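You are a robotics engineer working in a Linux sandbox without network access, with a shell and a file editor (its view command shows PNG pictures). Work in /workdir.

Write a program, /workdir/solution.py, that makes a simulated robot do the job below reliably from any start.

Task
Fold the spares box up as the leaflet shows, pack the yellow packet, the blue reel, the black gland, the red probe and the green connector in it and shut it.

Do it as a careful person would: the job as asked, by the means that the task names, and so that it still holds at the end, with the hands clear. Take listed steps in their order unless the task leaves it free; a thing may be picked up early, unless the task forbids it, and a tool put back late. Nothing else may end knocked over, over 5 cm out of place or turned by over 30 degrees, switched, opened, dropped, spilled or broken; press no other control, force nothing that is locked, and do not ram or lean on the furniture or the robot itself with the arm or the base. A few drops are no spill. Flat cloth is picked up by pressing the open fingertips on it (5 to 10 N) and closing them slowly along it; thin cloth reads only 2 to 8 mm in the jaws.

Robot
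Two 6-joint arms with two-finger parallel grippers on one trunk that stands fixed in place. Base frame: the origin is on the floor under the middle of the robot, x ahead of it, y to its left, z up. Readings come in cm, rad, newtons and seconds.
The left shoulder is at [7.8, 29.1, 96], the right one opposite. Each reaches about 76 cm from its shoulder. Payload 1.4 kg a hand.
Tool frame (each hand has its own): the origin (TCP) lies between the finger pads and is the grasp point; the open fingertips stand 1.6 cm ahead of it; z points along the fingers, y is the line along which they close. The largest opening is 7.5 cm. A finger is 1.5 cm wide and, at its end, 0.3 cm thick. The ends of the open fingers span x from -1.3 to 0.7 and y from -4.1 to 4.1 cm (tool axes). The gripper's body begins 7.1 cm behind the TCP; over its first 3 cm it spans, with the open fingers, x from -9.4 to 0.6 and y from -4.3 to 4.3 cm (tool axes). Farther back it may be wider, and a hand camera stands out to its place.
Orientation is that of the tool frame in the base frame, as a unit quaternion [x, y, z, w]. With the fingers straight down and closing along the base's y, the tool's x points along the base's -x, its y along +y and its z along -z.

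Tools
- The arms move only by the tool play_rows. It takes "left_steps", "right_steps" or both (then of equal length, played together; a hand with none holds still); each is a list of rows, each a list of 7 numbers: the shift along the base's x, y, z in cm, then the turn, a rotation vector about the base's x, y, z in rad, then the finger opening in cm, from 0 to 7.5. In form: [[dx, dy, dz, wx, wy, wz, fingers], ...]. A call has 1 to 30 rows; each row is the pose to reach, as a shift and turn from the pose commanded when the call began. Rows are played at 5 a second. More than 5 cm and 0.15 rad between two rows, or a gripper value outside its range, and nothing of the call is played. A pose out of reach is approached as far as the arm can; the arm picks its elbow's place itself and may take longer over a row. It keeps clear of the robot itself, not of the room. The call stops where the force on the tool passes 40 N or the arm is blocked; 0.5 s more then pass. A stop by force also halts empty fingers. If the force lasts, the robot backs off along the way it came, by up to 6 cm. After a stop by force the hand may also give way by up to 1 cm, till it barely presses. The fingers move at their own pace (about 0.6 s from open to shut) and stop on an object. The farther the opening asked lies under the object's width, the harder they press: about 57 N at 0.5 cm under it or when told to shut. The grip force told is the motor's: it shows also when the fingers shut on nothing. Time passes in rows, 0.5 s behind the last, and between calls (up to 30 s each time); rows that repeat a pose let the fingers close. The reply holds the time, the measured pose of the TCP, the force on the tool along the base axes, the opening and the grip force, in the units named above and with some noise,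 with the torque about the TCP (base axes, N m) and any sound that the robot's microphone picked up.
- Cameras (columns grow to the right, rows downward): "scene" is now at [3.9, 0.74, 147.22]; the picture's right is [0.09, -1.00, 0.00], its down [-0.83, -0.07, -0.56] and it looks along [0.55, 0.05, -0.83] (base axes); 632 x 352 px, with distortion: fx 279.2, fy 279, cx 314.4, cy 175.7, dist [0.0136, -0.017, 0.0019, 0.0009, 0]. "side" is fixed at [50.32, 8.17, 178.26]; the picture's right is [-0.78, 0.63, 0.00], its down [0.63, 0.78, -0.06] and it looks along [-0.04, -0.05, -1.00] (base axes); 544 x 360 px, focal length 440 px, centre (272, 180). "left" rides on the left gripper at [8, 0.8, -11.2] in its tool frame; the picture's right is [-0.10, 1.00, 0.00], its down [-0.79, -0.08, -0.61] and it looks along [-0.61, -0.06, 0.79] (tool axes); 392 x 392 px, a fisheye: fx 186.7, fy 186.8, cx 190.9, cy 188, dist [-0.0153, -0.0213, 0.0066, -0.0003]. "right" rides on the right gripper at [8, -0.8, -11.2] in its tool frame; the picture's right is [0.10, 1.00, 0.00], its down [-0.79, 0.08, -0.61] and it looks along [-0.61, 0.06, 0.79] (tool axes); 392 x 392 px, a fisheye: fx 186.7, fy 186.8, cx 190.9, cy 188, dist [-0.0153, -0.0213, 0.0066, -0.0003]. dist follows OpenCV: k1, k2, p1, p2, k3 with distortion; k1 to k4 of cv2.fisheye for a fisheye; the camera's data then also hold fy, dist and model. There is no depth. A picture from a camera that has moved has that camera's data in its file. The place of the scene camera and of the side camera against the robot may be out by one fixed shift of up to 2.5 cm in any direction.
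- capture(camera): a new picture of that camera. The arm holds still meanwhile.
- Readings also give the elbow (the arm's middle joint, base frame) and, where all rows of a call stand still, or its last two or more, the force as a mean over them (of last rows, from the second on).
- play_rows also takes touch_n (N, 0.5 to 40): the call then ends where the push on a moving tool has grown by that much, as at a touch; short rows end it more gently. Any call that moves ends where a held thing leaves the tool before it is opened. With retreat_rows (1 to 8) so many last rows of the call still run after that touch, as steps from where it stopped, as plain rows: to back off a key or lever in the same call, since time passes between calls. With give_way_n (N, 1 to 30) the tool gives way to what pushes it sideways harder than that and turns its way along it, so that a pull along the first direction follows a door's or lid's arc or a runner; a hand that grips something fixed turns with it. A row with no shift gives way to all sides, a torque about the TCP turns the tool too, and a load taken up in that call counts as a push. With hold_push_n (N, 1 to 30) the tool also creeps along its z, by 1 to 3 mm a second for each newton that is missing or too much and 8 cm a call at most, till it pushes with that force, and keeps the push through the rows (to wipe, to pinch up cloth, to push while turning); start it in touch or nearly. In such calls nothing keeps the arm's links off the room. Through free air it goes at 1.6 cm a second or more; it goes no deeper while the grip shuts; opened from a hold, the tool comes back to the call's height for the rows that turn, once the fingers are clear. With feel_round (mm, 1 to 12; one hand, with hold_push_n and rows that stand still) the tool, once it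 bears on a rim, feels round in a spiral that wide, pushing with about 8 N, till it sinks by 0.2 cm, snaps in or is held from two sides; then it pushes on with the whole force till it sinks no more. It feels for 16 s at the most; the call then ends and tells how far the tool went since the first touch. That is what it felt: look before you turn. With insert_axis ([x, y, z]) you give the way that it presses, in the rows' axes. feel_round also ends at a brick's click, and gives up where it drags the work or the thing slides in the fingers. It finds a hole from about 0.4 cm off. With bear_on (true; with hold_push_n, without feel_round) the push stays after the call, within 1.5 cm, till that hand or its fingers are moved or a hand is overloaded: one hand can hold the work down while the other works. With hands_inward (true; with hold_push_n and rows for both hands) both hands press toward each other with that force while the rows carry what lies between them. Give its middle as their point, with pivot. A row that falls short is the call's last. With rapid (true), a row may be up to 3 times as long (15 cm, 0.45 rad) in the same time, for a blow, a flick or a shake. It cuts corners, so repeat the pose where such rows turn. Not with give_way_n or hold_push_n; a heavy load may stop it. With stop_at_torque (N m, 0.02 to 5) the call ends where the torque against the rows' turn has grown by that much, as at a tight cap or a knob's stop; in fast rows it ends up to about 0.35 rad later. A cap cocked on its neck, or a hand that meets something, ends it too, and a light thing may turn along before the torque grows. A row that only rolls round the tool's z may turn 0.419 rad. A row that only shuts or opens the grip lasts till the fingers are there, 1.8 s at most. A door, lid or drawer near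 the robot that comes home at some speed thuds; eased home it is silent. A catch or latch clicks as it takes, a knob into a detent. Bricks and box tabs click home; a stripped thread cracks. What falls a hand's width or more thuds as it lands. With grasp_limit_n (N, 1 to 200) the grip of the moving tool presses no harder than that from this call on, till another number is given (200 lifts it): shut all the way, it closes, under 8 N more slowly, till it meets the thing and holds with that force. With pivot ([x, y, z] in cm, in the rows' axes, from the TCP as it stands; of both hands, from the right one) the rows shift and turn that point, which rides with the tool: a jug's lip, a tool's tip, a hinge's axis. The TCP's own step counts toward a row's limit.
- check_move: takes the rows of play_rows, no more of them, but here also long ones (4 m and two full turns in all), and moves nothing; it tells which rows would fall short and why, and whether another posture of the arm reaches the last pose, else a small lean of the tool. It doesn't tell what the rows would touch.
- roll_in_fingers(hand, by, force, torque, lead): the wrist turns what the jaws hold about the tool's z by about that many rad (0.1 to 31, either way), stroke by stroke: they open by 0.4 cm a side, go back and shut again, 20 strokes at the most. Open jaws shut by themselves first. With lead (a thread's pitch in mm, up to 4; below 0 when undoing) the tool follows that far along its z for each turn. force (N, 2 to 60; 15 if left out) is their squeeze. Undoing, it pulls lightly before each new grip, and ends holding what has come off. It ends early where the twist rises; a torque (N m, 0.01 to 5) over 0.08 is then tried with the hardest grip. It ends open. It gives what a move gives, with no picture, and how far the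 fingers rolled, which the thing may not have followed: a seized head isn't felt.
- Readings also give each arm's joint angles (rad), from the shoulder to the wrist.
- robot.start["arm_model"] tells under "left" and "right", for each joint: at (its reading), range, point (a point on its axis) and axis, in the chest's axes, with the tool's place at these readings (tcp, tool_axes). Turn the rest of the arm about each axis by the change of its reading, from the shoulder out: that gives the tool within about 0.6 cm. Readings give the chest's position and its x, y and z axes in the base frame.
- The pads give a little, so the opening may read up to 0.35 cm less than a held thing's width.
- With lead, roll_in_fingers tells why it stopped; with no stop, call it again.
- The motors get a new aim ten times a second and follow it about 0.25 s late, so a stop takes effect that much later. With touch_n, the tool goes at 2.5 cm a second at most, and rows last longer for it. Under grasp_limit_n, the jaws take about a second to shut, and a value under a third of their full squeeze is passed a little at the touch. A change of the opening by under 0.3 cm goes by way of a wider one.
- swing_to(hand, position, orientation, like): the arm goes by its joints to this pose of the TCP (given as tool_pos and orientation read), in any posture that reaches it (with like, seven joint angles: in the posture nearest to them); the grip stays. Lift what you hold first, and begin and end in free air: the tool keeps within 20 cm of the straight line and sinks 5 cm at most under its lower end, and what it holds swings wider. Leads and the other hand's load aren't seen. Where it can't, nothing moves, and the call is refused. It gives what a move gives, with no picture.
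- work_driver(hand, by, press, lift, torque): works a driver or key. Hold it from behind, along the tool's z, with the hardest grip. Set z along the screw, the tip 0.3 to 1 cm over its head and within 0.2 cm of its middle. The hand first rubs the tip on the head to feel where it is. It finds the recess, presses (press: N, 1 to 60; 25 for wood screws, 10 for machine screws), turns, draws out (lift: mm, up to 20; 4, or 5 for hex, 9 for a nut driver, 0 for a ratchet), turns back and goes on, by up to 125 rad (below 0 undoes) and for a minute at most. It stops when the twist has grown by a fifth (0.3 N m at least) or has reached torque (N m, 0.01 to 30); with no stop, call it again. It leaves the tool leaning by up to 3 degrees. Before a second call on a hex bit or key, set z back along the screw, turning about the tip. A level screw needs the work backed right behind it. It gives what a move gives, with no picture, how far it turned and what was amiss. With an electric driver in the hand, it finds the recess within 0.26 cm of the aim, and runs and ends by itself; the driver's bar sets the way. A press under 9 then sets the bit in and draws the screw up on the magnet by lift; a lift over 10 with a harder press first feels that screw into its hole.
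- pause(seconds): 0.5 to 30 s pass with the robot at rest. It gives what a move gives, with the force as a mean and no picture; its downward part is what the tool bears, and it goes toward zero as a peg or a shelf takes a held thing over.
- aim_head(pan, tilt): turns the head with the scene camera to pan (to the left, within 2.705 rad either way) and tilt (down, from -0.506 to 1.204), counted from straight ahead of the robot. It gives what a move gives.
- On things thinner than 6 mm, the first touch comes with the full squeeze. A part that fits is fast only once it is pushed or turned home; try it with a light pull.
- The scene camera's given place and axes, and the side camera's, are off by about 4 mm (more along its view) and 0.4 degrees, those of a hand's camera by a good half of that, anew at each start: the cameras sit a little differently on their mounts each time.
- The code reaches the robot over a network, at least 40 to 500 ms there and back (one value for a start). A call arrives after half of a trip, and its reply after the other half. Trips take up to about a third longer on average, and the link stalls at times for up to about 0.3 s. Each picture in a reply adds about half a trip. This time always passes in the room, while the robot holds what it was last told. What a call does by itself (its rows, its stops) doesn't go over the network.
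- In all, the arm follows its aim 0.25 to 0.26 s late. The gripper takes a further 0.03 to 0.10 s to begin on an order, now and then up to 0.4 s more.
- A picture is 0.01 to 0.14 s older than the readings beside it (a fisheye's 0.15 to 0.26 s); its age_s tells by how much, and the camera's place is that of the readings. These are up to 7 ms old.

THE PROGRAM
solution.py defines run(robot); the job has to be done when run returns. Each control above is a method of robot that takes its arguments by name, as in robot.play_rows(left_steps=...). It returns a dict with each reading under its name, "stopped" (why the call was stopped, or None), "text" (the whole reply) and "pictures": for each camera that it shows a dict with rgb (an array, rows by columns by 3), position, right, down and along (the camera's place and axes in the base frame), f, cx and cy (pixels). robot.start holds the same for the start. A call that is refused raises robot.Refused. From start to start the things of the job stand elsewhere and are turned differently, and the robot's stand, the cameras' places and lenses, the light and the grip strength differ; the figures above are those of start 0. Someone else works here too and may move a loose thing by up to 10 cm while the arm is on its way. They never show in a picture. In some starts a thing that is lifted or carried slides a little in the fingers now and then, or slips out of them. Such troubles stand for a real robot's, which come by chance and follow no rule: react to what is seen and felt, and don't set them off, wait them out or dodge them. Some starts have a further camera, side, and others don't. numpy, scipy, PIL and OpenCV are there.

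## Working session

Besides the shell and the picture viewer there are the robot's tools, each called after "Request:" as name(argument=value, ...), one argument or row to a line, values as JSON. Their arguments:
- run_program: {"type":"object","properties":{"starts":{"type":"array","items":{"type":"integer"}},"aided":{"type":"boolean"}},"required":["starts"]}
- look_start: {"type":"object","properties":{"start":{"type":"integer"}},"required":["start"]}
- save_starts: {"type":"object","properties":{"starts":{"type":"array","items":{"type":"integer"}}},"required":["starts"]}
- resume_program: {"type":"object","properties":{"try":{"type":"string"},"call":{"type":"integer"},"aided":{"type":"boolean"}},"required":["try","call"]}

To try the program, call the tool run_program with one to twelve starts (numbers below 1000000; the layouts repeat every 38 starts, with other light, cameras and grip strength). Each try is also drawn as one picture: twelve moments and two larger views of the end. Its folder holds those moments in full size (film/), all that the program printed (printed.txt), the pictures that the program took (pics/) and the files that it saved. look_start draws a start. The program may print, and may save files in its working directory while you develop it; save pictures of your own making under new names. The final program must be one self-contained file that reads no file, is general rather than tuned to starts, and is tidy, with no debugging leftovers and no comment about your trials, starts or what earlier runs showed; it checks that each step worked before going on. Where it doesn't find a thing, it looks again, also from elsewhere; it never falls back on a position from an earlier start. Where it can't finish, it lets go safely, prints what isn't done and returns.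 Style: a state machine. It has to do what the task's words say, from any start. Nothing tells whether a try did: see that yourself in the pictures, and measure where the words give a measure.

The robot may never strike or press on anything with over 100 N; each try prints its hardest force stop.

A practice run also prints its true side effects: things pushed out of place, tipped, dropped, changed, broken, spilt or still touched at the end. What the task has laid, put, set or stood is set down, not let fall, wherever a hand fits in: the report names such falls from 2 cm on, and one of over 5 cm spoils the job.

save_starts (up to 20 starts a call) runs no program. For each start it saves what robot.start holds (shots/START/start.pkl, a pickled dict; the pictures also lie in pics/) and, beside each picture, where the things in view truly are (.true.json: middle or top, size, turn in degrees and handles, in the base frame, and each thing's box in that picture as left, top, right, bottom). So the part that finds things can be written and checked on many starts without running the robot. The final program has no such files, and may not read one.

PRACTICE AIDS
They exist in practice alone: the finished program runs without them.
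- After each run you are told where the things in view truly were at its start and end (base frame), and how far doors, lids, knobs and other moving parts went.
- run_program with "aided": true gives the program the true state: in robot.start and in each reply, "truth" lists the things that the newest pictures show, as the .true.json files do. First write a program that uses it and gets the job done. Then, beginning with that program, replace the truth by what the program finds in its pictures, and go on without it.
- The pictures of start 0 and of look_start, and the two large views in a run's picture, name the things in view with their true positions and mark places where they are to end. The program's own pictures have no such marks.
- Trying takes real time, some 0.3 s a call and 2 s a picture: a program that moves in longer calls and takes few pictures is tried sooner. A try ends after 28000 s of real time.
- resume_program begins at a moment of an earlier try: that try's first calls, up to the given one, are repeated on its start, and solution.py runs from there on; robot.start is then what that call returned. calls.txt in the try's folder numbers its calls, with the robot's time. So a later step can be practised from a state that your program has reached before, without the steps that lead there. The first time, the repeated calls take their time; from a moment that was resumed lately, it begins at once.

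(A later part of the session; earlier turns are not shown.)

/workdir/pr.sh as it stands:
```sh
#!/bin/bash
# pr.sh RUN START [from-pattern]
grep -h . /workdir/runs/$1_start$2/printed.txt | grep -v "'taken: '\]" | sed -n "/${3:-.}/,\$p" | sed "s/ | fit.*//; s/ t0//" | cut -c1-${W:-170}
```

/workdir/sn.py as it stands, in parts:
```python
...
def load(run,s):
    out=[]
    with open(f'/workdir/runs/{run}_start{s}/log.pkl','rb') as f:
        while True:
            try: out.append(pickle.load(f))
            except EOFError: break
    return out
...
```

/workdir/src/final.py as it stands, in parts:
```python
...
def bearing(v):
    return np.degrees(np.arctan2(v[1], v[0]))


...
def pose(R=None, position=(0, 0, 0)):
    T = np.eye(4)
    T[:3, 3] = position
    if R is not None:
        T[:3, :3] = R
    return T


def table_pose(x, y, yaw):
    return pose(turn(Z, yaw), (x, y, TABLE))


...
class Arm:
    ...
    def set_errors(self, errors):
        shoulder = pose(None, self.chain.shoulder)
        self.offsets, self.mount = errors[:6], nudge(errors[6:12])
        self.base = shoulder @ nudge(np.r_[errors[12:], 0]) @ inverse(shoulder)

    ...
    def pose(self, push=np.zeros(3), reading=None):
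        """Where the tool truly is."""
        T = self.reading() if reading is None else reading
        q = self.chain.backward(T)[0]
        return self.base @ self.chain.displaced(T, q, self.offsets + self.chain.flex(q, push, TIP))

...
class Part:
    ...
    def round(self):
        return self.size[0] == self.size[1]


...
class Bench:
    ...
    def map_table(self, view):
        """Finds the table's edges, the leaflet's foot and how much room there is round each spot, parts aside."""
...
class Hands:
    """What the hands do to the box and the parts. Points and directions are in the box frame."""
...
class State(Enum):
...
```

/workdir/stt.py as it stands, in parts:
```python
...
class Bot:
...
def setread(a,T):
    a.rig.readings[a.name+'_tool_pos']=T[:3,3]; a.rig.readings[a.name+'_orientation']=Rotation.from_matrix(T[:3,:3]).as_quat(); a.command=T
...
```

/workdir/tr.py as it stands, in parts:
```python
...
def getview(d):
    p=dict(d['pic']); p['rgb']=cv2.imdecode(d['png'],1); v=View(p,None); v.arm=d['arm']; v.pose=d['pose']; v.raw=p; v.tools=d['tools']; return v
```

```bash
cd /workdir && for s in 2 8 14 21 20; do echo "=== $s"; grep -h . runs/060_start$s/printed.txt | sed -n '/roll_front/,/pinch_up right/p' | head -34 | sed 's/ L.E=[0-9]*?//; s/ t0//' | cut -c1-150; done
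```

```text
=== 2
roll_front
   STOP 289 row 29 (left hand): the held thing left the tool; the commanded pose  [0.4, -0.2, 0.0] [0.0, 0.9, 0.4]
     rolled [ 3.7 -5.5  3.2] FW=81 WT=67 IW=57 LS=92 RS=92 RFE=93 @40.9,-0.3,182 gap 4.13 f2 [-1.0, -1.4, 8.7] [-0.8, -0.8, 23.0]
     down 0 8 [ 4.7 -6.3  0.8] FW=88 WT=78 IW=82 LS=89 RS=89 RFE=90 @40.9,-0.3,182 gap 3.73 f1 [0.9, -2.4, 1.8] [0.3, -1.3, 22.9]
lock_front
     squeezed [ 4.6 -6.6  0.9] FW=90 WT=71 IW=110 LS=88 RS=88 RFE=90 @40.9,-0.3,182 gap 0.84 f51 [0.1, -1.3, 2.2] [-1.1, -0.5, 22.7]
     relaxed [ 4.6 -6.6  0.7] FW=90 WT=70 IW=110 LS=88 RS=88 RFE=90 @40.9,-0.3,182 gap 0.94 f4 [-0.3, -0.3, 0.6] [0.4, 0.5, 22.7]
   <right (-7.5, 28, 0, -10) 1.7>
   ! 312 row 25 (row 25: meets the other arm; short by 0.6 cm and 0.017 rad)']
   ! 313 row 1 (row 1: meets the other arm; short by 0.4 cm and 0.017 rad)']
     pressed [-7.1 -5.5  4.5] FW=90 WT=80 IW=101 LS=89 RS=89 LFE=90 RFE=90 @40.9,-0.2,182 gap 0.95 f4 [-0.2, -0.4, 0.2] [0.0, -1.0, 10.8]
   ! 316 ['heard: click, click']
     dragged [-7.1 -5.5  4.5] FW=90 WT=81 IW=100 LS=89 RS=89 LFE=90 RFE=90 @40.9,-0.2,182 gap 0.95 f4 [0.3, -2.7, 9.1] [1.0, -0.3, 11.3]
   ! 319 row 3 (row 3: meets the other arm; short by 0.5 cm and 0.017 rad)']
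     let go [ 7.6 -7.5  8.1] FW=90 WT=81 IW=98 LS=89 RS=89 LFE=90 RFE=90 @41.0,-0.2,182 gap 6.50 f0 [0.8, 0.3, -1.5] [0.2, -1.9, 12.2]
  look 763s FW=88/90 WT=90/81 IW=96/98 @40.7,0.2,182 
pinch_up right left wing 0
=== 8
roll_front
     rolled [ 3.7 -5.7  3.4] FW=82 WT=62 IW=60 LS=92 RS=91 RFE=96 @39.5,0.0,181 gap 4.29 f8 [-0.9, 1.5, 11.4] [-0.9, 0.0, 22.4]
   STOP 303 row 3 (left hand): the held thing left the tool; the commanded pose i [0.9, -0.4, 0.1] [0.5, 0.2, -0.3]
   STOP 304 row 7 (left hand): the held thing left the tool; the commanded pose i [-0.6, -0.3, 1.5] [-0.7, 0.3, 0.4]
     down 0 8 [ 5.7 -7.3  0.5] FW=88 WT=72 IW=76 LS=88 RS=88 RFE=89 @38.2,2.0,182 gap 3.69 f1 [0.6, -0.7, 1.0] [-0.2, 0.2, 0.4]
   STOP 308 row 3 (left hand): the held thing left the tool; the commanded pose i [2.4, -2.2, 0.3] [0.6, -0.1, -0.8]
   STOP 309 row 5 (left hand): the held thing left the tool; the commanded pose i [-0.8, 0.0, -0.7] [0.7, 1.0, -0.3]
lock_front
     squeezed [ 4.6 -7.2  0.8] FW=90 WT=66 IW=114 LS=88 RS=88 RFE=90 @39.0,0.3,180 t1 gap 0.82 f50 [0.3, -1.1, -0.2] [-0.3, 0.8, 0.6]
     relaxed [ 4.6 -7.2  0.8] FW=90 WT=66 IW=114 LS=88 RS=88 RFE=90 @39.0,0.3,180 t1 gap 0.82 f50 [0.0, 0.4, -0.4] [-0.4, -0.7, 1.2]
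   <right (-7.5, 28, 0, -10) 1.6>
   ! 324 row 22 (row 22: meets the other arm; short by 0.3 cm and 0.0 rad)']
   ! 325 row 1 (row 1: meets the other arm; short by 0.4 cm and 0.017 rad)']
     pressed [-7.1 -6.1  4.9] FW=90 WT=66 IW=114 LS=88 RS=88 LFE=90 RFE=90 @38.9,0.2,181 t1 gap 0.82 f50 [1.1, 0.1, -1.0] [-1.2, -2.0, 11.7]
     dragged [-7.  -6.1  4.9] FW=90 WT=66 IW=114 LS=88 RS=88 LFE=90 RFE=90 @38.9,0.3,181 gap 0.82 f50 [0.3, 0.2, 11.0] [-0.7, -0.9, 10.7]
     dragged [-7.  -6.1  4.8] FW=90 WT=71 IW=109 LS=88 RS=88 LFE=90 RFE=90 @38.9,0.4,181 gap 0.83 f53 [-1.7, 1.4, 14.5] [0.2, -1.4, 11.4]
   ! 337 ['heard: click, click']
   ! 340 row 1 (row 1: meets the other arm; short by 0.6 cm and 0.0 rad)']
     let go [ 7.  -6.9  8.3] FW=90 WT=79 IW=100 LS=89 RS=89 LFE=90 RFE=90 @39.1,0.3,181 gap 6.48 f0 [0.3, -0.2, -1.5] [0.3, -0.4, 1.5]
  look 683s FW=88/90 WT=94/79 IW=93/100 @39.7,0.9,181 
pinch_up right left wing 0
=== 14
roll_front
   STOP 257 row 29 (left hand): the held thing left the tool; the commanded pose  [-1.5, 1.2, 1.5] [-0.5, 0.0, -0.9]
   STOP 259 row 6 (left hand): the held thing left the tool; the commanded pose i [-0.6, -0.8, 2.1] [0.9, 0.2, 0.9]
     rolled [ 3.2 -5.2  3.4] FW=82 WT=72 IW=52 LS=91 RS=90 RFE=89 @41.0,-0.5,182 gap 4.15 f2 [2.9, -1.6, 6.3] [-0.5, 0.1, 21.7]
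     down 0 8 [ 4.3 -5.9  1.2] FW=89 WT=95 IW=62 LS=90 RS=90 RFE=90 @41.0,-0.5,182 gap 3.73 f1 [2.6, -3.0, 1.3] [-1.7, 1.1, 23.1]
lock_front
     squeezed [ 4.2 -6.1  1.5] FW=90 WT=67 IW=113 LS=89 RS=89 RFE=90 @41.0,-0.5,182 gap 0.83 f51 [-0.5, -2.3, 2.9] [-1.4, -0.3, 22.6]
     relaxed [ 4.2 -6.2  1.4] FW=90 WT=72 IW=108 LS=88 RS=88 RFE=90 @41.0,-0.5,182 gap 0.87 f51 [0.0, -1.7, 2.1] [-0.8, 2.0, 22.3]
   STOP 275 row 7 (left hand): the held thing left the tool; the commanded pose i [-1.6, 0.6, -1.3] [-1.1, -0.2, 0.5]
   <right (-7.5, 28, 0, -10) 1.5>
   ! 276 row 2 (row 2: meets the other arm; short by 0.6 cm and 0.0 rad)']
   ! 278 row 1 (row 1: meets the other arm; short by 3.8 cm and 0.017 rad)']
   STOP 284 row 30 (right hand): the force on the tool passed its limit at 40 N ( [0.4, -0.1, 0.4] [-0.2, -0.6, 1.2]
recover
  look 623s FW=86/90 WT=94/74 IW=90/105 @40.6,-0.2,183 
press_wall_top
   ! 298 ['heard: click, click']
  look 652s FW=86/89 WT=94/90 IW=92/89 @40.6,-0.2,183 
pinch_up right left wing 0
=== 21
roll_front
     rolled [ 3.7 -5.3  3.9] FW=91 WT=66 IW=41 LS=88 RS=92 RFE=113 @40.9,0.8,182 gap 4.08 f0 [-2.3, 2.2, 12.6] [0.0, 1.7, 20.2]
     down 0 8 [ 3.6 -5.1  3.6] FW=91 WT=50 IW=69 LS=88 RS=92 RFE=107 @40.9,0.8,182 gap 3.94 f10 [-3.2, 2.5, 17.3] [0.1, 0.2, 20.7]
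   STOP 471 row 5 (left hand): the held thing left the tool; the commanded pose i [-0.3, 1.4, 0.9] [0.1, 0.5, -1.4]
     down -3 12 [ 5.7 -8.2  0.2] FW=89 WT=75 IW=96 LS=88 RS=88 RFE=90 @41.4,1.2,181 gap 3.78 f2 [1.4, -5.0, 6.8] [-0.4, 0.9, 21.9]
lock_front
     squeezed [ 5.3 -7.5  0.8] FW=90 WT=71 IW=110 LS=88 RS=88 RFE=90 @41.4,1.2,181 gap 0.88 f51 [-0.9, 0.1, 2.6] [-0.1, -0.6, 22.0]
     relaxed [ 4.7 -7.4  0.8] FW=89 WT=67 IW=105 LS=88 RS=88 RFE=90 @41.4,1.2,181 gap 1.42 f6 [-0.6, -0.3, -1.1] [-1.0, 0.8, 23.5]
   <right (-7.5, 28, 0, -10) 1.7>
   ! 490 row 27 (row 27: meets the other arm; short by 0.5 cm and 0.017 rad)']
   ! 491 row 1 (row 1: meets the other arm; short by 0.4 cm and 0.017 rad)']
     pressed [-7.2 -6.4  4.9] FW=90 WT=71 IW=109 LS=88 RS=88 LFE=90 RFE=90 @41.4,1.3,181 gap 0.96 f8 [0.2, -0.8, -0.3] [0.0, -1.3, 14.3]
   ! 494 ['heard: click, click']
     dragged [-7.2 -6.3  4.8] FW=90 WT=80 IW=100 LS=89 RS=89 LFE=90 RFE=90 @41.4,1.3,181 gap 0.96 f8 [0.3, -1.7, 12.2] [0.6, -0.1, 15.3]
   ! 497 row 3 (row 3: meets the other arm; short by 0.6 cm and 0.017 rad)']
     let go [ 7.9 -8.3  8. ] FW=90 WT=80 IW=99 LS=89 RS=89 LFE=90 RFE=90 @41.4,1.3,181 gap 6.50 f0 [0.1, 0.1, -1.2] [1.1, -1.7, 13.9]
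  look 966s FW=88/90 WT=90/80 IW=98/99 RS=78/89 @40.3,0.9,180 
pinch_up right left wing 0
=== 20
roll_front
     rolled [ 3.8 -5.3  4.2] FW=91 WT=59 IW=44 LS=87 RS=91 RFE=120 @39.3,-0.1,181 gap 4.15 f1 [-3.3, 4.7, 16.4] [-0.6, -0.5, 22.5]
     down 0 8 [ 3.8 -5.3  4.3] FW=91 WT=58 IW=49 LS=88 RS=92 RFE=119 @39.3,-0.1,181 gap 3.83 f5 [-5.4, 7.6, 24.9] [-0.1, -0.5, 21.9]
     down -3 12 [ 4.  -5.8  3.8] FW=91 WT=57 IW=51 LS=88 RS=92 RFE=116 @39.3,-0.1,181 gap 3.80 f4 [-3.5, 2.5, 25.3] [-0.5, -0.3, 22.4]
     down 3 12 [ 3.9 -5.2  4.1] FW=91 WT=57 IW=54 LS=88 RS=92 RFE=113 @39.3,-0.1,181 gap 3.76 f1 [-5.0, 8.5, 25.9] [0.1, 0.0, 21.6]
   ! 333 row 5 (row 5: meets the robot's body; short by 0.7 cm and 0.017 rad)"]
     down -5 16 [ 3.9 -5.7  3.9] FW=91 WT=55 IW=61 LS=88 RS=92 RFE=109 @39.3,-0.1,181 gap 3.70 f0 [-3.7, 3.3, 25.3] [-0.7, -1.6, 22.4]
     down 4 16 [ 5.3 -5.1  0.5] FW=88 WT=75 IW=72 LS=88 RS=88 RFE=89 @39.3,-0.1,181 gap 3.79 f4 [2.1, 2.8, 7.3] [-0.5, 0.5, 19.9]
   STOP 339 row 4 (left hand): the held thing left the tool; the commanded pose i [0.0, 0.4, -0.3] [0.4, 0.3, 1.1]
lock_front
     squeezed [ 4.9 -7.   0.6] FW=90 WT=65 IW=115 LS=88 RS=88 RFE=90 @39.3,0.0,181 gap 0.83 f46 [-0.7, -0.5, -0.8] [-1.4, -0.7, 23.1]
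     relaxed [ 4.6 -7.   0.7] FW=90 WT=66 IW=114 LS=88 RS=88 RFE=90 @39.3,0.0,181 gap 0.89 f17 [-0.5, 0.0, 0.3] [-1.7, -0.7, 23.2]
   <right (-7.5, 28, 0, -10) 1.7>
   ! 355 row 28 (row 28: meets the other arm; short by 0.5 cm and 0.017 rad)']
   ! 356 row 1 (row 1: meets the other arm; short by 0.3 cm and 0.017 rad)']
     pressed [-7.2 -5.9  4.9] FW=90 WT=67 IW=113 LS=88 RS=88 LFE=90 RFE=90 @39.3,0.0,181 gap 0.89 f18 [-0.4, 0.2, -0.8] [-1.0, -3.0, 15.9]
     dragged [-7.2 -5.9  4.8] FW=90 WT=68 IW=112 LS=88 RS=88 LFE=90 RFE=90 @39.3,0.0,181 gap 0.89 f19 [-1.0, 1.4, 9.7] [-0.2, -3.0, 14.7]
   ! 362 row 7 (row 7: meets the other arm; short by 0.4 cm and 0.017 rad)']
   ! 363 ['heard: click, click']
     let go [ 7.3 -6.9  8.3] FW=90 WT=81 IW=98 LS=89 RS=89 LFE=90 RFE=90 @39.3,0.1,181 gap 6.54 f0 [1.3, -1.5, -1.2] [-0.7, -1.4, 15.0]
  look 857s FW=88/90 WT=86/81 IW=99/98 RS=76/89 @40.0,0.0,181 
pinch_up right left wing 0
```

```bash
cd /workdir && python3 tr.py 060 14 272 285 | cut -c1-200; echo; python3 tr.py 060 34 764 777 | cut -c1-200; echo; python3 tr.py 060 2 308 316 | cut -c1-200; sed -n '276,286p' runs/060_start14/calls.txt | cut -c1-200
```

```text
272 l follow goal [ 4.   -6.25  1.15] is [ 4.18 -5.6   1.36] rot [ 1.  0. -1.] cmd 0.7/1 gap 0.8 0.87 50.9 F [0. 2. 2.] 
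275 r rise goal [0.04 6.3  7.5 ] is [0.68 5.4  3.79] rot [ 0. -2.  0.] cmd 0.0/0 gap None 0.0 39.6 F [1. 0. 0.] nd): the held thing left the tool; 
276 r travel goal [ 0.68  5.4  12.  ] is [0.98 5.6  8.06] rot [ 0. -1. -0.] cmd 4.0/1 gap None 0.0 39.1 F [0. 1. 0.] 
278 r travel goal [-7.5  -5.64 13.55] is [1.08 5.24 8.31] rot [-0. -4. 10.] cmd 14.8/11 gap 0 0.0 39.4 F [ 0. -1. -0.] 
279 r settle goal [-7.5  -5.64  6.35] is [0.83 4.94 1.69] rot [-1. -3. 10.] cmd 14.3/11 gap 0 0.0 38.6 F [-1.  0.  0.] 
280 r settle goal [-7.5  -5.64  6.35] is [1.83 4.39 0.73] rot [ 2. -4.  9.] cmd 14.2/10 gap 0 0.0 38.9 F [-1.  3.  3.] 
281 r settle goal [-7.5  -5.64  6.35] is [1.83 4.39 0.73] rot [ 2. -4.  9.] cmd 14.2/10 gap 0 0.0 39.2 F [-1.  2.  2.] 
282 r settle goal [-7.5  -5.64  6.35] is [1.83 4.38 0.73] rot [ 2. -4.  9.] cmd 14.2/10 gap 0 0.0 39.1 F [-0.  2.  3.] 
283 r settle goal [-7.5  -5.64  6.35] is [1.83 4.38 0.73] rot [ 2. -4.  9.] cmd 14.2/10 gap 0 0.0 39.7 F [-1.  2.  3.] 
284 r press goal [-7.5  -5.64  5.55] is [2.07 4.32 1.1 ] rot [ 3. -9.  7.] cmd 0.0/0 gap 0 0.0 0.1 F [0. 1. 1.] hand): the force on the tool passed
285 r rise goal [1.87 6.56 8.17] is [2.11 6.57 6.71] rot [1. 0. 1.] cmd 1.5/1 gap None 1.5 0.0 F [1. 0. 0.] 

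766 r rise goal [0.5  6.44 7.43] is [1.13 6.8  6.53] rot [ 1. -1. -0.] cmd 1.1/2 gap None 0.0 27.4 F [ 1. -1. -1.] 
767 r travel goal [ 1.13  6.8  12.  ] is [1.33 7.2  9.63] rot [ 1. -0. -0.] cmd 2.4/1 gap None 0.0 28.0 F [2. 1. 0.] 
769 r travel goal [-7.5  -6.44 13.55] is [1.35 6.71 9.89] rot [ 8.  4. 20.] cmd 16.1/22 gap 0 0.0 27.5 F [0. 0. 0.] 
770 r settle goal [-7.5  -6.44  6.35] is [1.31 6.68 3.36] rot [ 8.  4. 20.] cmd 16.0/22 gap 0 0.0 27.2 F [-0.  0.  1.] 
771 r settle goal [-7.5  -6.44  6.35] is [3.06 5.08 2.19] rot [ 8.  1. 21.] cmd 15.9/22 gap 0 0.0 28.1 F [-1.  0.  1.] 
772 r settle goal [-7.5  -6.44  6.35] is [3.08 4.86 2.21] rot [ 8.  1. 21.] cmd 15.8/22 gap 0 0.0 27.8 F [1. 0. 1.] 
773 r settle goal [-7.5  -6.44  6.35] is [3.09 4.85 2.21] rot [ 8.  1. 21.] cmd 15.8/22 gap 0 0.0 27.2 F [-1. -0.  0.] 
774 r settle goal [-7.5  -6.44  6.35] is [3.09 4.85 2.21] rot [ 8.  1. 21.] cmd 15.8/22 gap 0 0.0 28.2 F [0. 0. 0.] 
776 r press goal [-7.5  -6.44  5.55] is [2.52 4.57 0.91] rot [ 8. -2. 19.] cmd 0.0/0 gap 0 0.0 0.0 F [-1. -0.  2.] and): the force on the tool passed 
777 r rise goal [2.26 6.84 7.96] is [3.27 7.33 6.54] rot [ 2. -1.  1.] cmd 1.8/2 gap None 1.49 0.0 F [-2. -1. -1.] 

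308 r travel goal [-7.5  -6.1  13.55] is [-7.54 -6.01 13.8 ] rot [-0. -0.  0.] cmd 0.3/0 gap 0 0.0 39.1 F [ 1.  1. -0.] 
309 r settle goal [-7.5  -6.1   6.35] is [-7.63 -6.06  6.67] rot [-0. -0.  0.] cmd 0.4/0 gap 0 0.0 39.4 F [2. 1. 0.] 
310 r settle goal [-7.5  -6.1   6.35] is [-7.46 -6.09  6.06] rot [-0. -0. -0.] cmd 0.1/0 gap 0 0.0 39.9 F [-1. -0.  0.] 
311 r settle goal [-7.5  -6.1   6.35] is [-7.52 -6.1   6.36] rot [-0. -0. -0.] cmd 0.1/0 gap 0 0.0 39.5 F [ 1. -0. -0.] 
313 r press goal [-7.5  -6.1   5.55] is [-7.73 -6.19  5.44] rot [0. 1. 0.] cmd 11.9/18 gap 0 0.0 39.5 F [ 0.  1. 11.] 
316 l follow goal [ 4.   -6.25  1.  ] is [ 4.53 -6.1   0.46] rot [-0. -1. -0.] cmd 4.4/8 gap 0.8 0.95 4.5 F [-0.  3.  9.] 
276 594.6 s play_rows
277 595.5 s swing_to
278 596.6 s play_rows
279 598.2 s play_rows
280 599.5 s play_rows
281 600.6 s play_rows
282 601.8 s play_rows
283 603.0 s play_rows
284 610.0 s play_rows
285 611.5 s play_rows
286 613.1 s play_rows
```

```bash
cd /workdir && python3 sn.py 060 relaxed,pressed 2 20 8
```

```text
(no output)
```

View /workdir/v/sn.png

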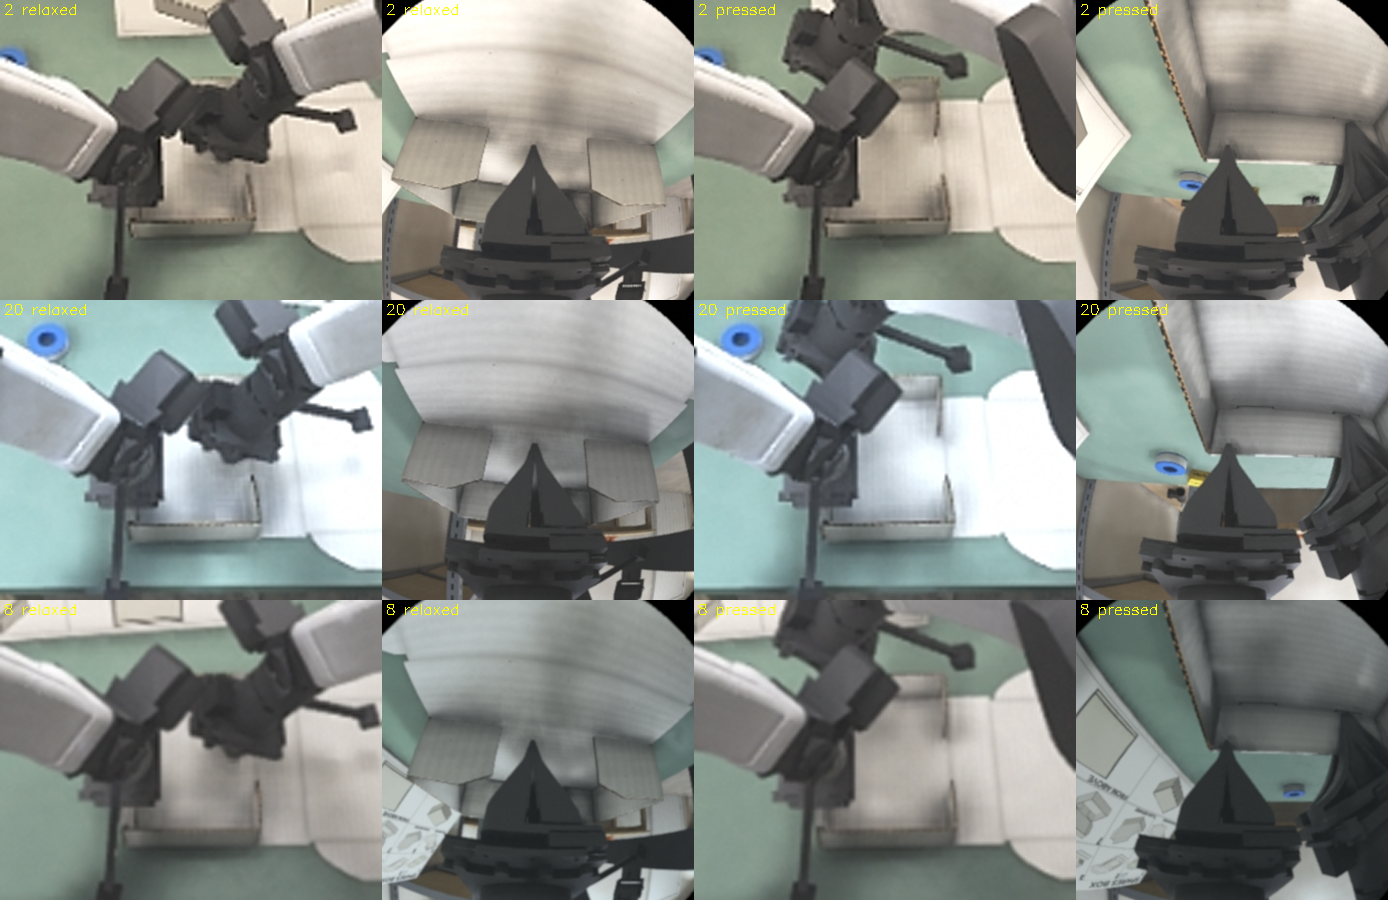

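```bash
cd /workdir && W=150 ./pr.sh 060 7 | head -70; grep -h "reach" -r runs/060_start14/printed.txt | head -3; sed -n 1,60p fake.py | cut -c1-220
```

```text
table front 20.0 left 32.0 leaflet 59.5 G [0.2 0.1] t=10
  parts yel0.70 blu0.82 bla0.75 red0.78 gre0.49 yel0.00 blu0.85 bla0.71 red0.00 gre0.02 yel0.48 blu0.83 bla0.15 red0.47 gre0.12 yel0.77 blu0.83 bla0.4
set_aside yellow packet 
pick left yellow packet (255, 45)
  locate 0.76 moved 0.4 box(-32.0 -14.4 -94)  ERR yel -0.5 -0.9 -4
put left 
  parts yel0.91 blu0.91 bla0.83 red0.88 gre0.57 yel0.89 blu0.95 bla0.81 red0.00 gre0.00 yel0.56 blu0.92 bla0.18 red0.54 gre0.09 yel0.91 blu0.93 bla0.3
set_aside yellow packet 
pick left yellow packet (195, 10)
put left 
  parts yel0.90 blu0.91 bla0.85 red0.88 gre0.55 yel0.89 blu0.95 bla0.81 red0.00 gre0.01 yel0.55 blu0.91 bla0.18 red0.56 gre0.11 yel0.92 blu0.94 bla0.3
set_aside blue reel 
pick left blue reel (0, 10)
put left 
  parts yel0.90 blu0.91 bla0.84 red0.88 gre0.55 yel0.90 blu0.00 bla0.81 red0.00 gre-0.00 yel0.57 blu0.00 bla0.12 red0.55 gre0.08 yel0.92 blu0.00 bla0.
set_aside black gland 
pick right black gland (240, 45)
   ! 157 row 19 (row 19: meets the other arm; short by 2.3 cm and 0.035 rad)']
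  locate 0.72 moved 0.4 box(-2.5 -31.1 -26)  ERR bla 0.3 0.8 2
   ! 160 row 1 (row 1: meets the other arm; short by 2.5 cm and 0.017 rad)']
   ! 161 row 1 (row 1: meets the other arm; short by 2.8 cm and 0.052 rad)']
   ! 165 row 1 (row 1: meets the other arm; short by 0.8 cm and 0.0 rad)']
   -> False
  parts yel0.90 blu0.91 bla0.83 red0.88 gre0.57 yel0.90 blu0.00 bla0.79 red0.00 gre-0.01 yel0.56 blu0.00 bla0.16 red0.59 gre0.04 yel0.93 blu0.00 bla0.
set_aside black gland 
pick right black gland (240, 45)
   ! 195 row 19 (row 19: meets the other arm; short by 2.9 cm and 0.035 rad)']
  locate 0.71 moved 0.6 box(-2.5 -31.1 -30)  ERR bla 0.3 0.8 -2
   ! 198 row 1 (row 1: meets the other arm; short by 2.3 cm and 0.0 rad)']
   ! 199 row 1 (row 1: meets the other arm; short by 2.4 cm and 0.052 rad)']
   ! 203 row 1 (row 1: meets the other arm; short by 0.4 cm and 0.0 rad)']
   -> False
  parts yel0.90 blu0.91 bla0.83 red0.88 gre0.57 yel0.90 blu0.00 bla0.80 red0.00 gre0.03 yel0.57 blu0.00 bla0.18 red0.53 gre0.04 yel0.93 blu0.00 bla0.3
set_aside black gland 
pick right black gland (225, 45)
   ! 233 row 19 (row 19: meets the other arm; short by 2.4 cm and 0.035 rad)']
  locate 0.68 moved 0.6 box(-2.5 -31.1 -26)  ERR bla 0.3 0.8 2
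   -> False
  parts yel0.90 blu0.91 bla0.83 red0.88 gre0.55 yel0.90 blu0.00 bla0.79 red0.00 gre-0.00 yel0.54 blu0.00 bla0.18 red0.60 gre0.13 yel0.93 blu0.00 bla0.
set_aside black gland 
pick right black gland (240, 45)
   ! 263 row 19 (row 19: meets the other arm; short by 2.6 cm and 0.035 rad)']
  locate 0.70 moved 0.6 box(-2.5 -31.1 -26)  ERR bla 0.3 0.8 2
   ! 266 row 1 (row 1: meets the other arm; short by 2.6 cm and 0.017 rad)']
   ! 267 row 1 (row 1: meets the other arm; short by 2.9 cm and 0.052 rad)']
   ! 271 row 1 (row 1: meets the other arm; short by 0.9 cm and 0.0 rad)']
   -> False
  parts yel0.90 blu0.91 bla0.83 red0.88 gre0.58 yel0.90 blu0.00 bla0.80 red0.00 gre-0.04 yel0.56 blu0.00 bla0.13 red0.60 gre0.07 yel0.92 blu0.00 bla0.
set_aside black gland 
pick right black gland (240, 45)
   ! 301 row 19 (row 19: meets the other arm; short by 2.5 cm and 0.035 rad)']
  locate 0.72 moved 0.8 box(-2.5 -30.9 -26)  ERR bla 0.2 1.0 2
   ! 304 row 1 (row 1: meets the other arm; short by 2.6 cm and 0.017 rad)']
   ! 305 row 1 (row 1: meets the other arm; short by 1.3 cm and 0.035 rad)']
   ! 309 row 1 (row 1: meets the other arm; short by 1.0 cm and 0.0 rad)']
   -> False
  parts yel0.90 blu0.91 bla0.82 red0.88 gre0.56 yel0.89 blu0.00 bla0.79 red0.00 gre0.03 yel0.55 blu0.00 bla0.12 red0.58 gre0.02 yel0.93 blu0.00 bla0.3
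set_aside red probe 
pick right red probe (180, -8)
put right 
  parts yel0.90 blu0.91 bla0.83 red0.77 gre0.56 yel0.89 blu0.00 bla0.80 red0.90 gre0.01 yel0.54 blu0.00 bla0.18 red0.86 gre0.05 yel0.92 blu0.00 bla0.3
set_aside red probe 
pick right red probe (180, -8)
put right 
  parts yel0.90 blu0.91 bla0.83 red0.77 gre0.57 yel0.90 blu0.00 bla0.78 red0.90 gre0.00 yel0.56 blu0.00 bla0.33 red0.84 gre0.07 yel0.92 blu0.00 bla0.3
set_aside red probe 
pick right red probe (180, -8)
put right 
  parts yel0.90 blu0.91 bla0.84 red0.76 gre0.58 yel0.90 blu0.00 bla0.80 red0.90 gre-0.01 yel0.54 blu0.00 bla0.12 red0.84 gre0.08 yel0.92 blu0.00 bla0.
set_aside red probe 
"offline dry run: kinematic robot, scripted box"
import sys,runpy,os; sys.path.insert(0,'/workdir/src')
import tools, devjob
from devjob import *
class Fake:
    class Refused(Exception): pass
    def __init__(s,n):
        s.start=tools.start(n); s.st={k:v for k,v in s.start.items() if k!='pictures'}; s.T=T=tools.truth(n)
        for k in TN.values(): T[k]=dict(name=k,now=0,pivot=[0,0,0],centre=[0,0,0])
        s.st['truth']=list(T.values()); s.start['truth']=s.st['truth']
    def reply(s,**k): s.st['clock']+=.4; return dict(s.st,stopped=None,text='',**k)
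    def play_rows(s,**kw):
        for h in ('left','right'):
            rows=kw.get(h+'_steps')
            if rows:
                a=np.array([[0]*7]+rows); assert len(rows)<=30 and np.linalg.norm(np.diff(a[:,:3],axis=0),axis=1).max()<5.01
                r=rows[-1]; s.st[h+'_tool_pos']=list(np.array(s.st[h+'_tool_pos'])+r[:3]); s.st[h+'_finger_gap']=max(r[6],.85)
                s.st[h+'_orientation']=list((Rotation.from_rotvec(r[3:6])*Rotation.from_quat(s.st[h+'_orientation'])).as_quat()); n=len(rows)
        s.st['clock']+=n/5+.5; return s.reply()
    def capture(s,camera): return s.reply(pictures={camera:s.start['pictures'].get(camera)})
    def pause(s,seconds): s.st['clock']+=seconds; return s.reply()
    def swing_to(s,hand,position,orientation,like=None): s.st[hand+'_tool_pos']=position; s.st[hand+'_orientation']=orientation; return s.reply()
    def aim_head(s,**k): return s.reply()
def setang(**k):
    for h,v in k.items(): f.T[TN[h]]['now']=v
def after(name,fn):
    o=getattr(Hands,name)
    def g(s,*a): r=o(s,*a); fn(s,*a); return r
    setattr(Hands,name,g)
devjob.log=lambda *a,**k:None; Rig.move=devjob._move
after('drag',lambda s,G:f.T['spares box'].update(centre=[*G[:2,3],72.1],yaw=bearing(G[:,0])))
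after('pinch_up',lambda s,a,n,t:setang(**{n:t+25}))
after('push_over',lambda s,a,n,*r:setang(**{n:53 if n=='flap' else 88}))
after('fold_ear',lambda s,a,n:setang(**{n:92}))
after('lock_front',lambda s:setattr(s.rig,'clicks',2) or setang(**{'front wall':90,'wall top':90,'inner wall':90}))
after('lift_lid',lambda s:setang(**{'back wall':18,'lid':5})); after('raise_lid',lambda s:setang(**{'back wall':35,'lid':8})); after('tuck_flap',lambda s,*a:setang(**{'back wall':90,'lid':90}))
after('pick',lambda s,a,p,r:setattr(f,'held',(p,r)))
def placed(s,a,w):
    t=f.T[f.held[0].name]; t.update(centre=list(w.point),yaw=bearing(w.pose[:,1])-90-f.held[1][0]-90*(t['size'][0]<t['size'][1])); P('    at',w.point[:2])
after('put',placed)
def cal(s,ov):
    middle=apply(s.box.pose,(0,6,0)); shift=np.clip(middle - (44, -2, TABLE), (-2, -12, 0), (4, 4, 0))
    P('table',s.front_edge,s.left_edge,s.leaflet,'stations',[sum(any(arm.margin([looking(vec(x,y*arm.side,z)+k*shift,middle,az*arm.side)])>.7 for k in (1,0)) for x,y,z,az in s.STATIONS) for arm in s.rig.arms],
      [sum(arm.margin([looking(vec(*e)*(1,arm.side,1),vec(*t,TABLE)*(1,arm.side,1),az*arm.side)])>1 for e,t,az in s.LOOKOUTS) for arm in s.rig.arms]); return True
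Bench.calibrate=cal
def fb(s):
    v=View(f.start['pictures']['scene'],None); s.box=fit_box([v],Box(truebox()))[0]; d=truebox()[:3,3]-s.box.pose[:3,3]; v.pose=pose(None,d)@v.pose; s.box=Box(truebox()); _mt(s,v)
    Q=np.array([f.T[p.name]['centre'] for p in PARTS]); s.left_edge=max(s.left_edge,31,Q[:,1].max()+3); s.rig.shelf=vec(s.front_edge+24,s.left_edge+1)
    y=s.rig.horizon[0]; far=np.where(abs(y)<22,s.leaflet,85)
    for q in Q:
        if q[0]>s.leaflet-3: far[abs(y-q[1])<10]=99
    s.rig.horizon=y,far; x,y=PLAN[...,0],PLAN[...,1]
    s.room=np.min([x-s.front_edge,s.left_edge-y,y-(s.left_edge-97),np.maximum(s.leaflet-x,abs(y)-22)],0); s.overview(); return v
_mt=Bench.map_table; Bench.map_table=lambda s,v:None; Bench.find_blank=fb; Rig.view=lambda s,a=None:None
def fp(s,parts):
    s.overview()
    for p in parts: s.places[p]=trueplace(p)
Bench.find_parts=fp; Bench.locate=lambda s,p,a:True
_go=Rig.move
def mv(s,paths,*a,**k):
```

View /workdir/runs/060_start7/film.png

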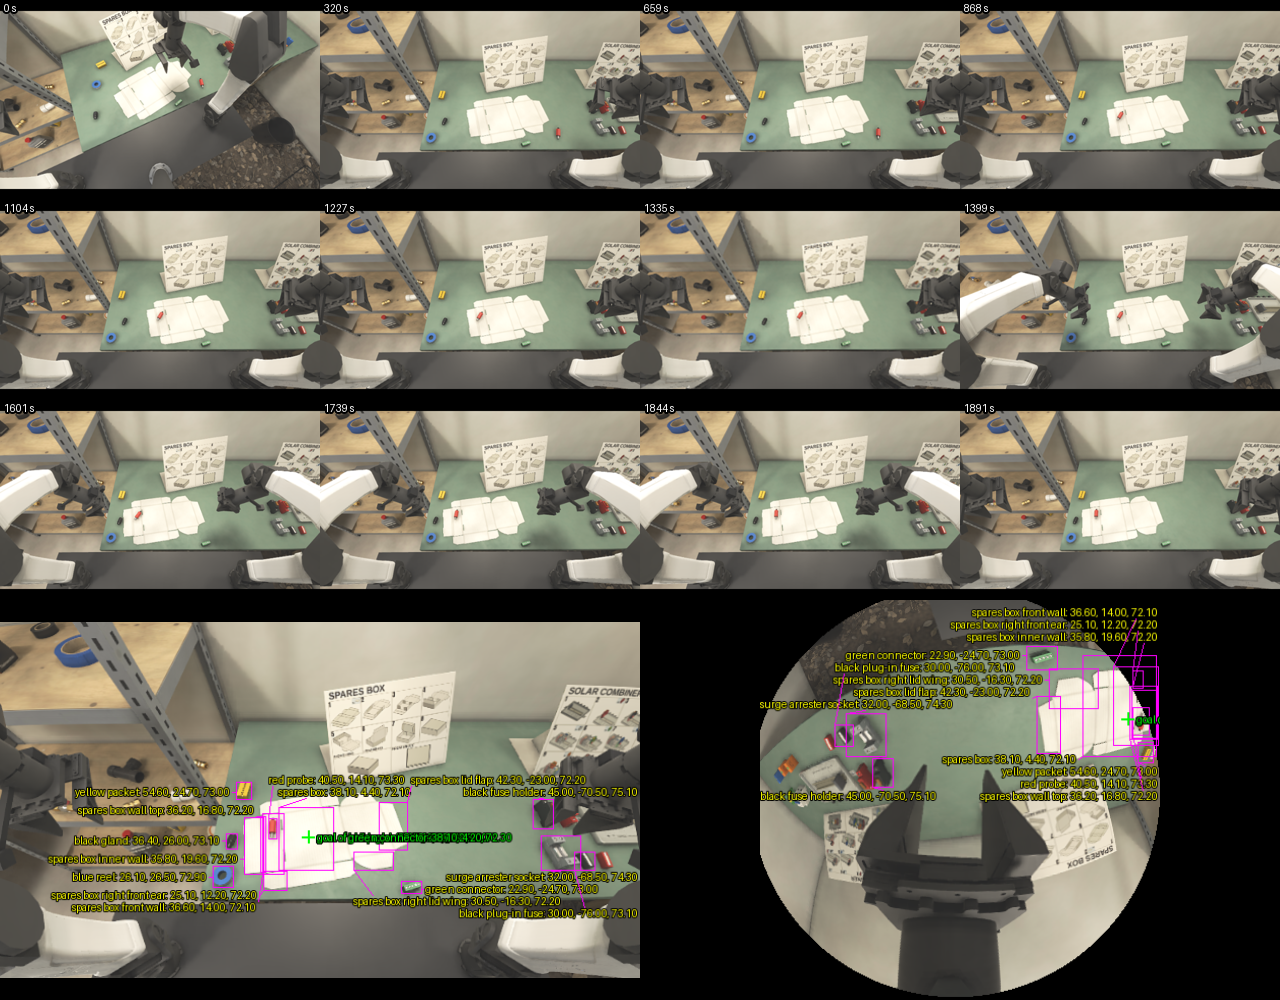

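```bash
cd /workdir && W=150 ./pr.sh 060 7 | tail -n +71 | grep -v "^  parts" | head -50; cat > q8.py <<'E'
from stt import *
run,s=sys.argv[1],int(sys.argv[2])
L=load(run,s,'log'); sp=[l for l in L if l['kind']=='spot']
job=Job(Bot(s)); rig,b=job.rig,job.bench
e=pickle.load(open(f'/workdir/cal/new_{s}.pkl','rb'))[1]; k=len(Arm.ERRORS); rig.left.set_errors(e[12:12+k]); rig.right.set_errors(e[12+k:])
r=[r for r in load(run,s) if r['n']<=sp[0]['n']][-1]
for a in rig.arms: setread(a,r['arms'][a.name]['read'])
b.box=Box(*sp[0]['box']); v=getview(sp[0]['views'][0]); v.arm=None
for p in PARTS:
    t=sp[0]['T'][p.name]; b.places[p]=sp[0]['G']@table_pose(*t['centre'][:2],t['yaw']+90*(t['size'][0]<t['size'][1])); print(p.name,b.places[p][:2,3],round(bearing(b.places[p][:,0])))
b.map_table(v); job.hands=Hands(b); job.step=State.CLEAR
print(b.box.pose[:2,3],bearing(b.box.pose[:,0]),b.front_edge,b.left_edge,b.leaflet,PLAN[0,0],PLAN[-1,-1])
im=cv2.applyColorMap(np.uint8(np.clip(b.room*25,0,255)),cv2.COLORMAP_JET); im=cv2.resize(im,(632,int(632*im.shape[0]/im.shape[1])))
cv2.imwrite('v/a.png',np.vstack([v.raw['rgb'][:,:,::-1],im]))
E
python3 q8.py 060 7
```

```text
pick right red probe (180, -8)
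put right 
set_aside red probe 
pick right red probe (180, -8)
put right 
  look 1399s  @38.4,-11.0,190 
drag 
   STOP 549 row 14 (left hand): the force on the tool passed its limit at 40 N (t [-0.3, 0.8, -0.2] [0.6, 0.6, -0.6]
recover
  look 1431s  @38.3,-5.8,190 
drag 
  look 1460s  @38.1,0.7,190 
drag 
  look 1486s  @38.2,3.8,189 
pinch_up left wall top 0
   <left (1, 0, 0) 3.1>
  look 1523s WT=1/0 @38.2,3.8,189 
pinch_up left wall top 0.6
   <left (1, 0, 0) 3.0>
  look 1562s WT=1/-0 @38.2,3.7,189 
pinch_up left wall top 0.6
   <left (1, 0, 0) 3.0>
  look 1600s WT=1/-0 @38.2,3.7,189 
pinch_up left wall top 0.7
   <left (1, 0, 0) 3.0>
   STOP 648 row 7 (left hand): the force on the tool passed its limit at 40 N (th [-0.1, 0.3, -0.1] [0.2, 1.0, 0.1]
recover
  look 1635s WT=1/1 @38.2,3.7,189 
pinch_up left wall top 1.5
   <left (1, 0, 0) 3.0>
   STOP 665 row 4 (left hand): the force on the tool passed its limit at 40 N (th [-0.3, -0.3, 0.4] [-0.2, 0.6, 0.2]
recover
  look 1667s WT=1/0 @38.1,3.7,189 
pinch_up left wall top 1.1
   <left (1, 0, 0) 3.0>
  look 1702s WT=1/1 @38.2,3.7,189 
pinch_up left wall top 1.3
   <left (1, 0, 0) 3.0>
  look 1738s WT=1/1 @38.2,3.8,189 
pinch_up left wall top 1.4
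   <left (1, 0, 0) 3.0>
  look 1773s WT=1/1 @38.1,4.0,189 
pinch_up left wall top 1.0
   <left (1, 0, 0) 3.2>
  look 1808s WT=1/0 @38.1,4.2,189 
pinch_up left wall top 0.8
   <left (1, 0, 0) 3.3>
  look 1843s WT=1/1 @38.1,4.5,189 
pinch_up left wall top 0.8
   <left (1, 0, 0) 3.4>
yellow packet [68.34  8.5 ] -80
blue reel [54.73 14.99] -136
black gland [35.92 20.67] 162
red probe [ 28.8  -44.14] 161
green connector [ 23.07 -24.65] -74
[ 38.46 -11.03] -169.78723330668504 20.0 32.0 59.0 [  5. -80.  72.] [94.5 74.5 72. ]
```

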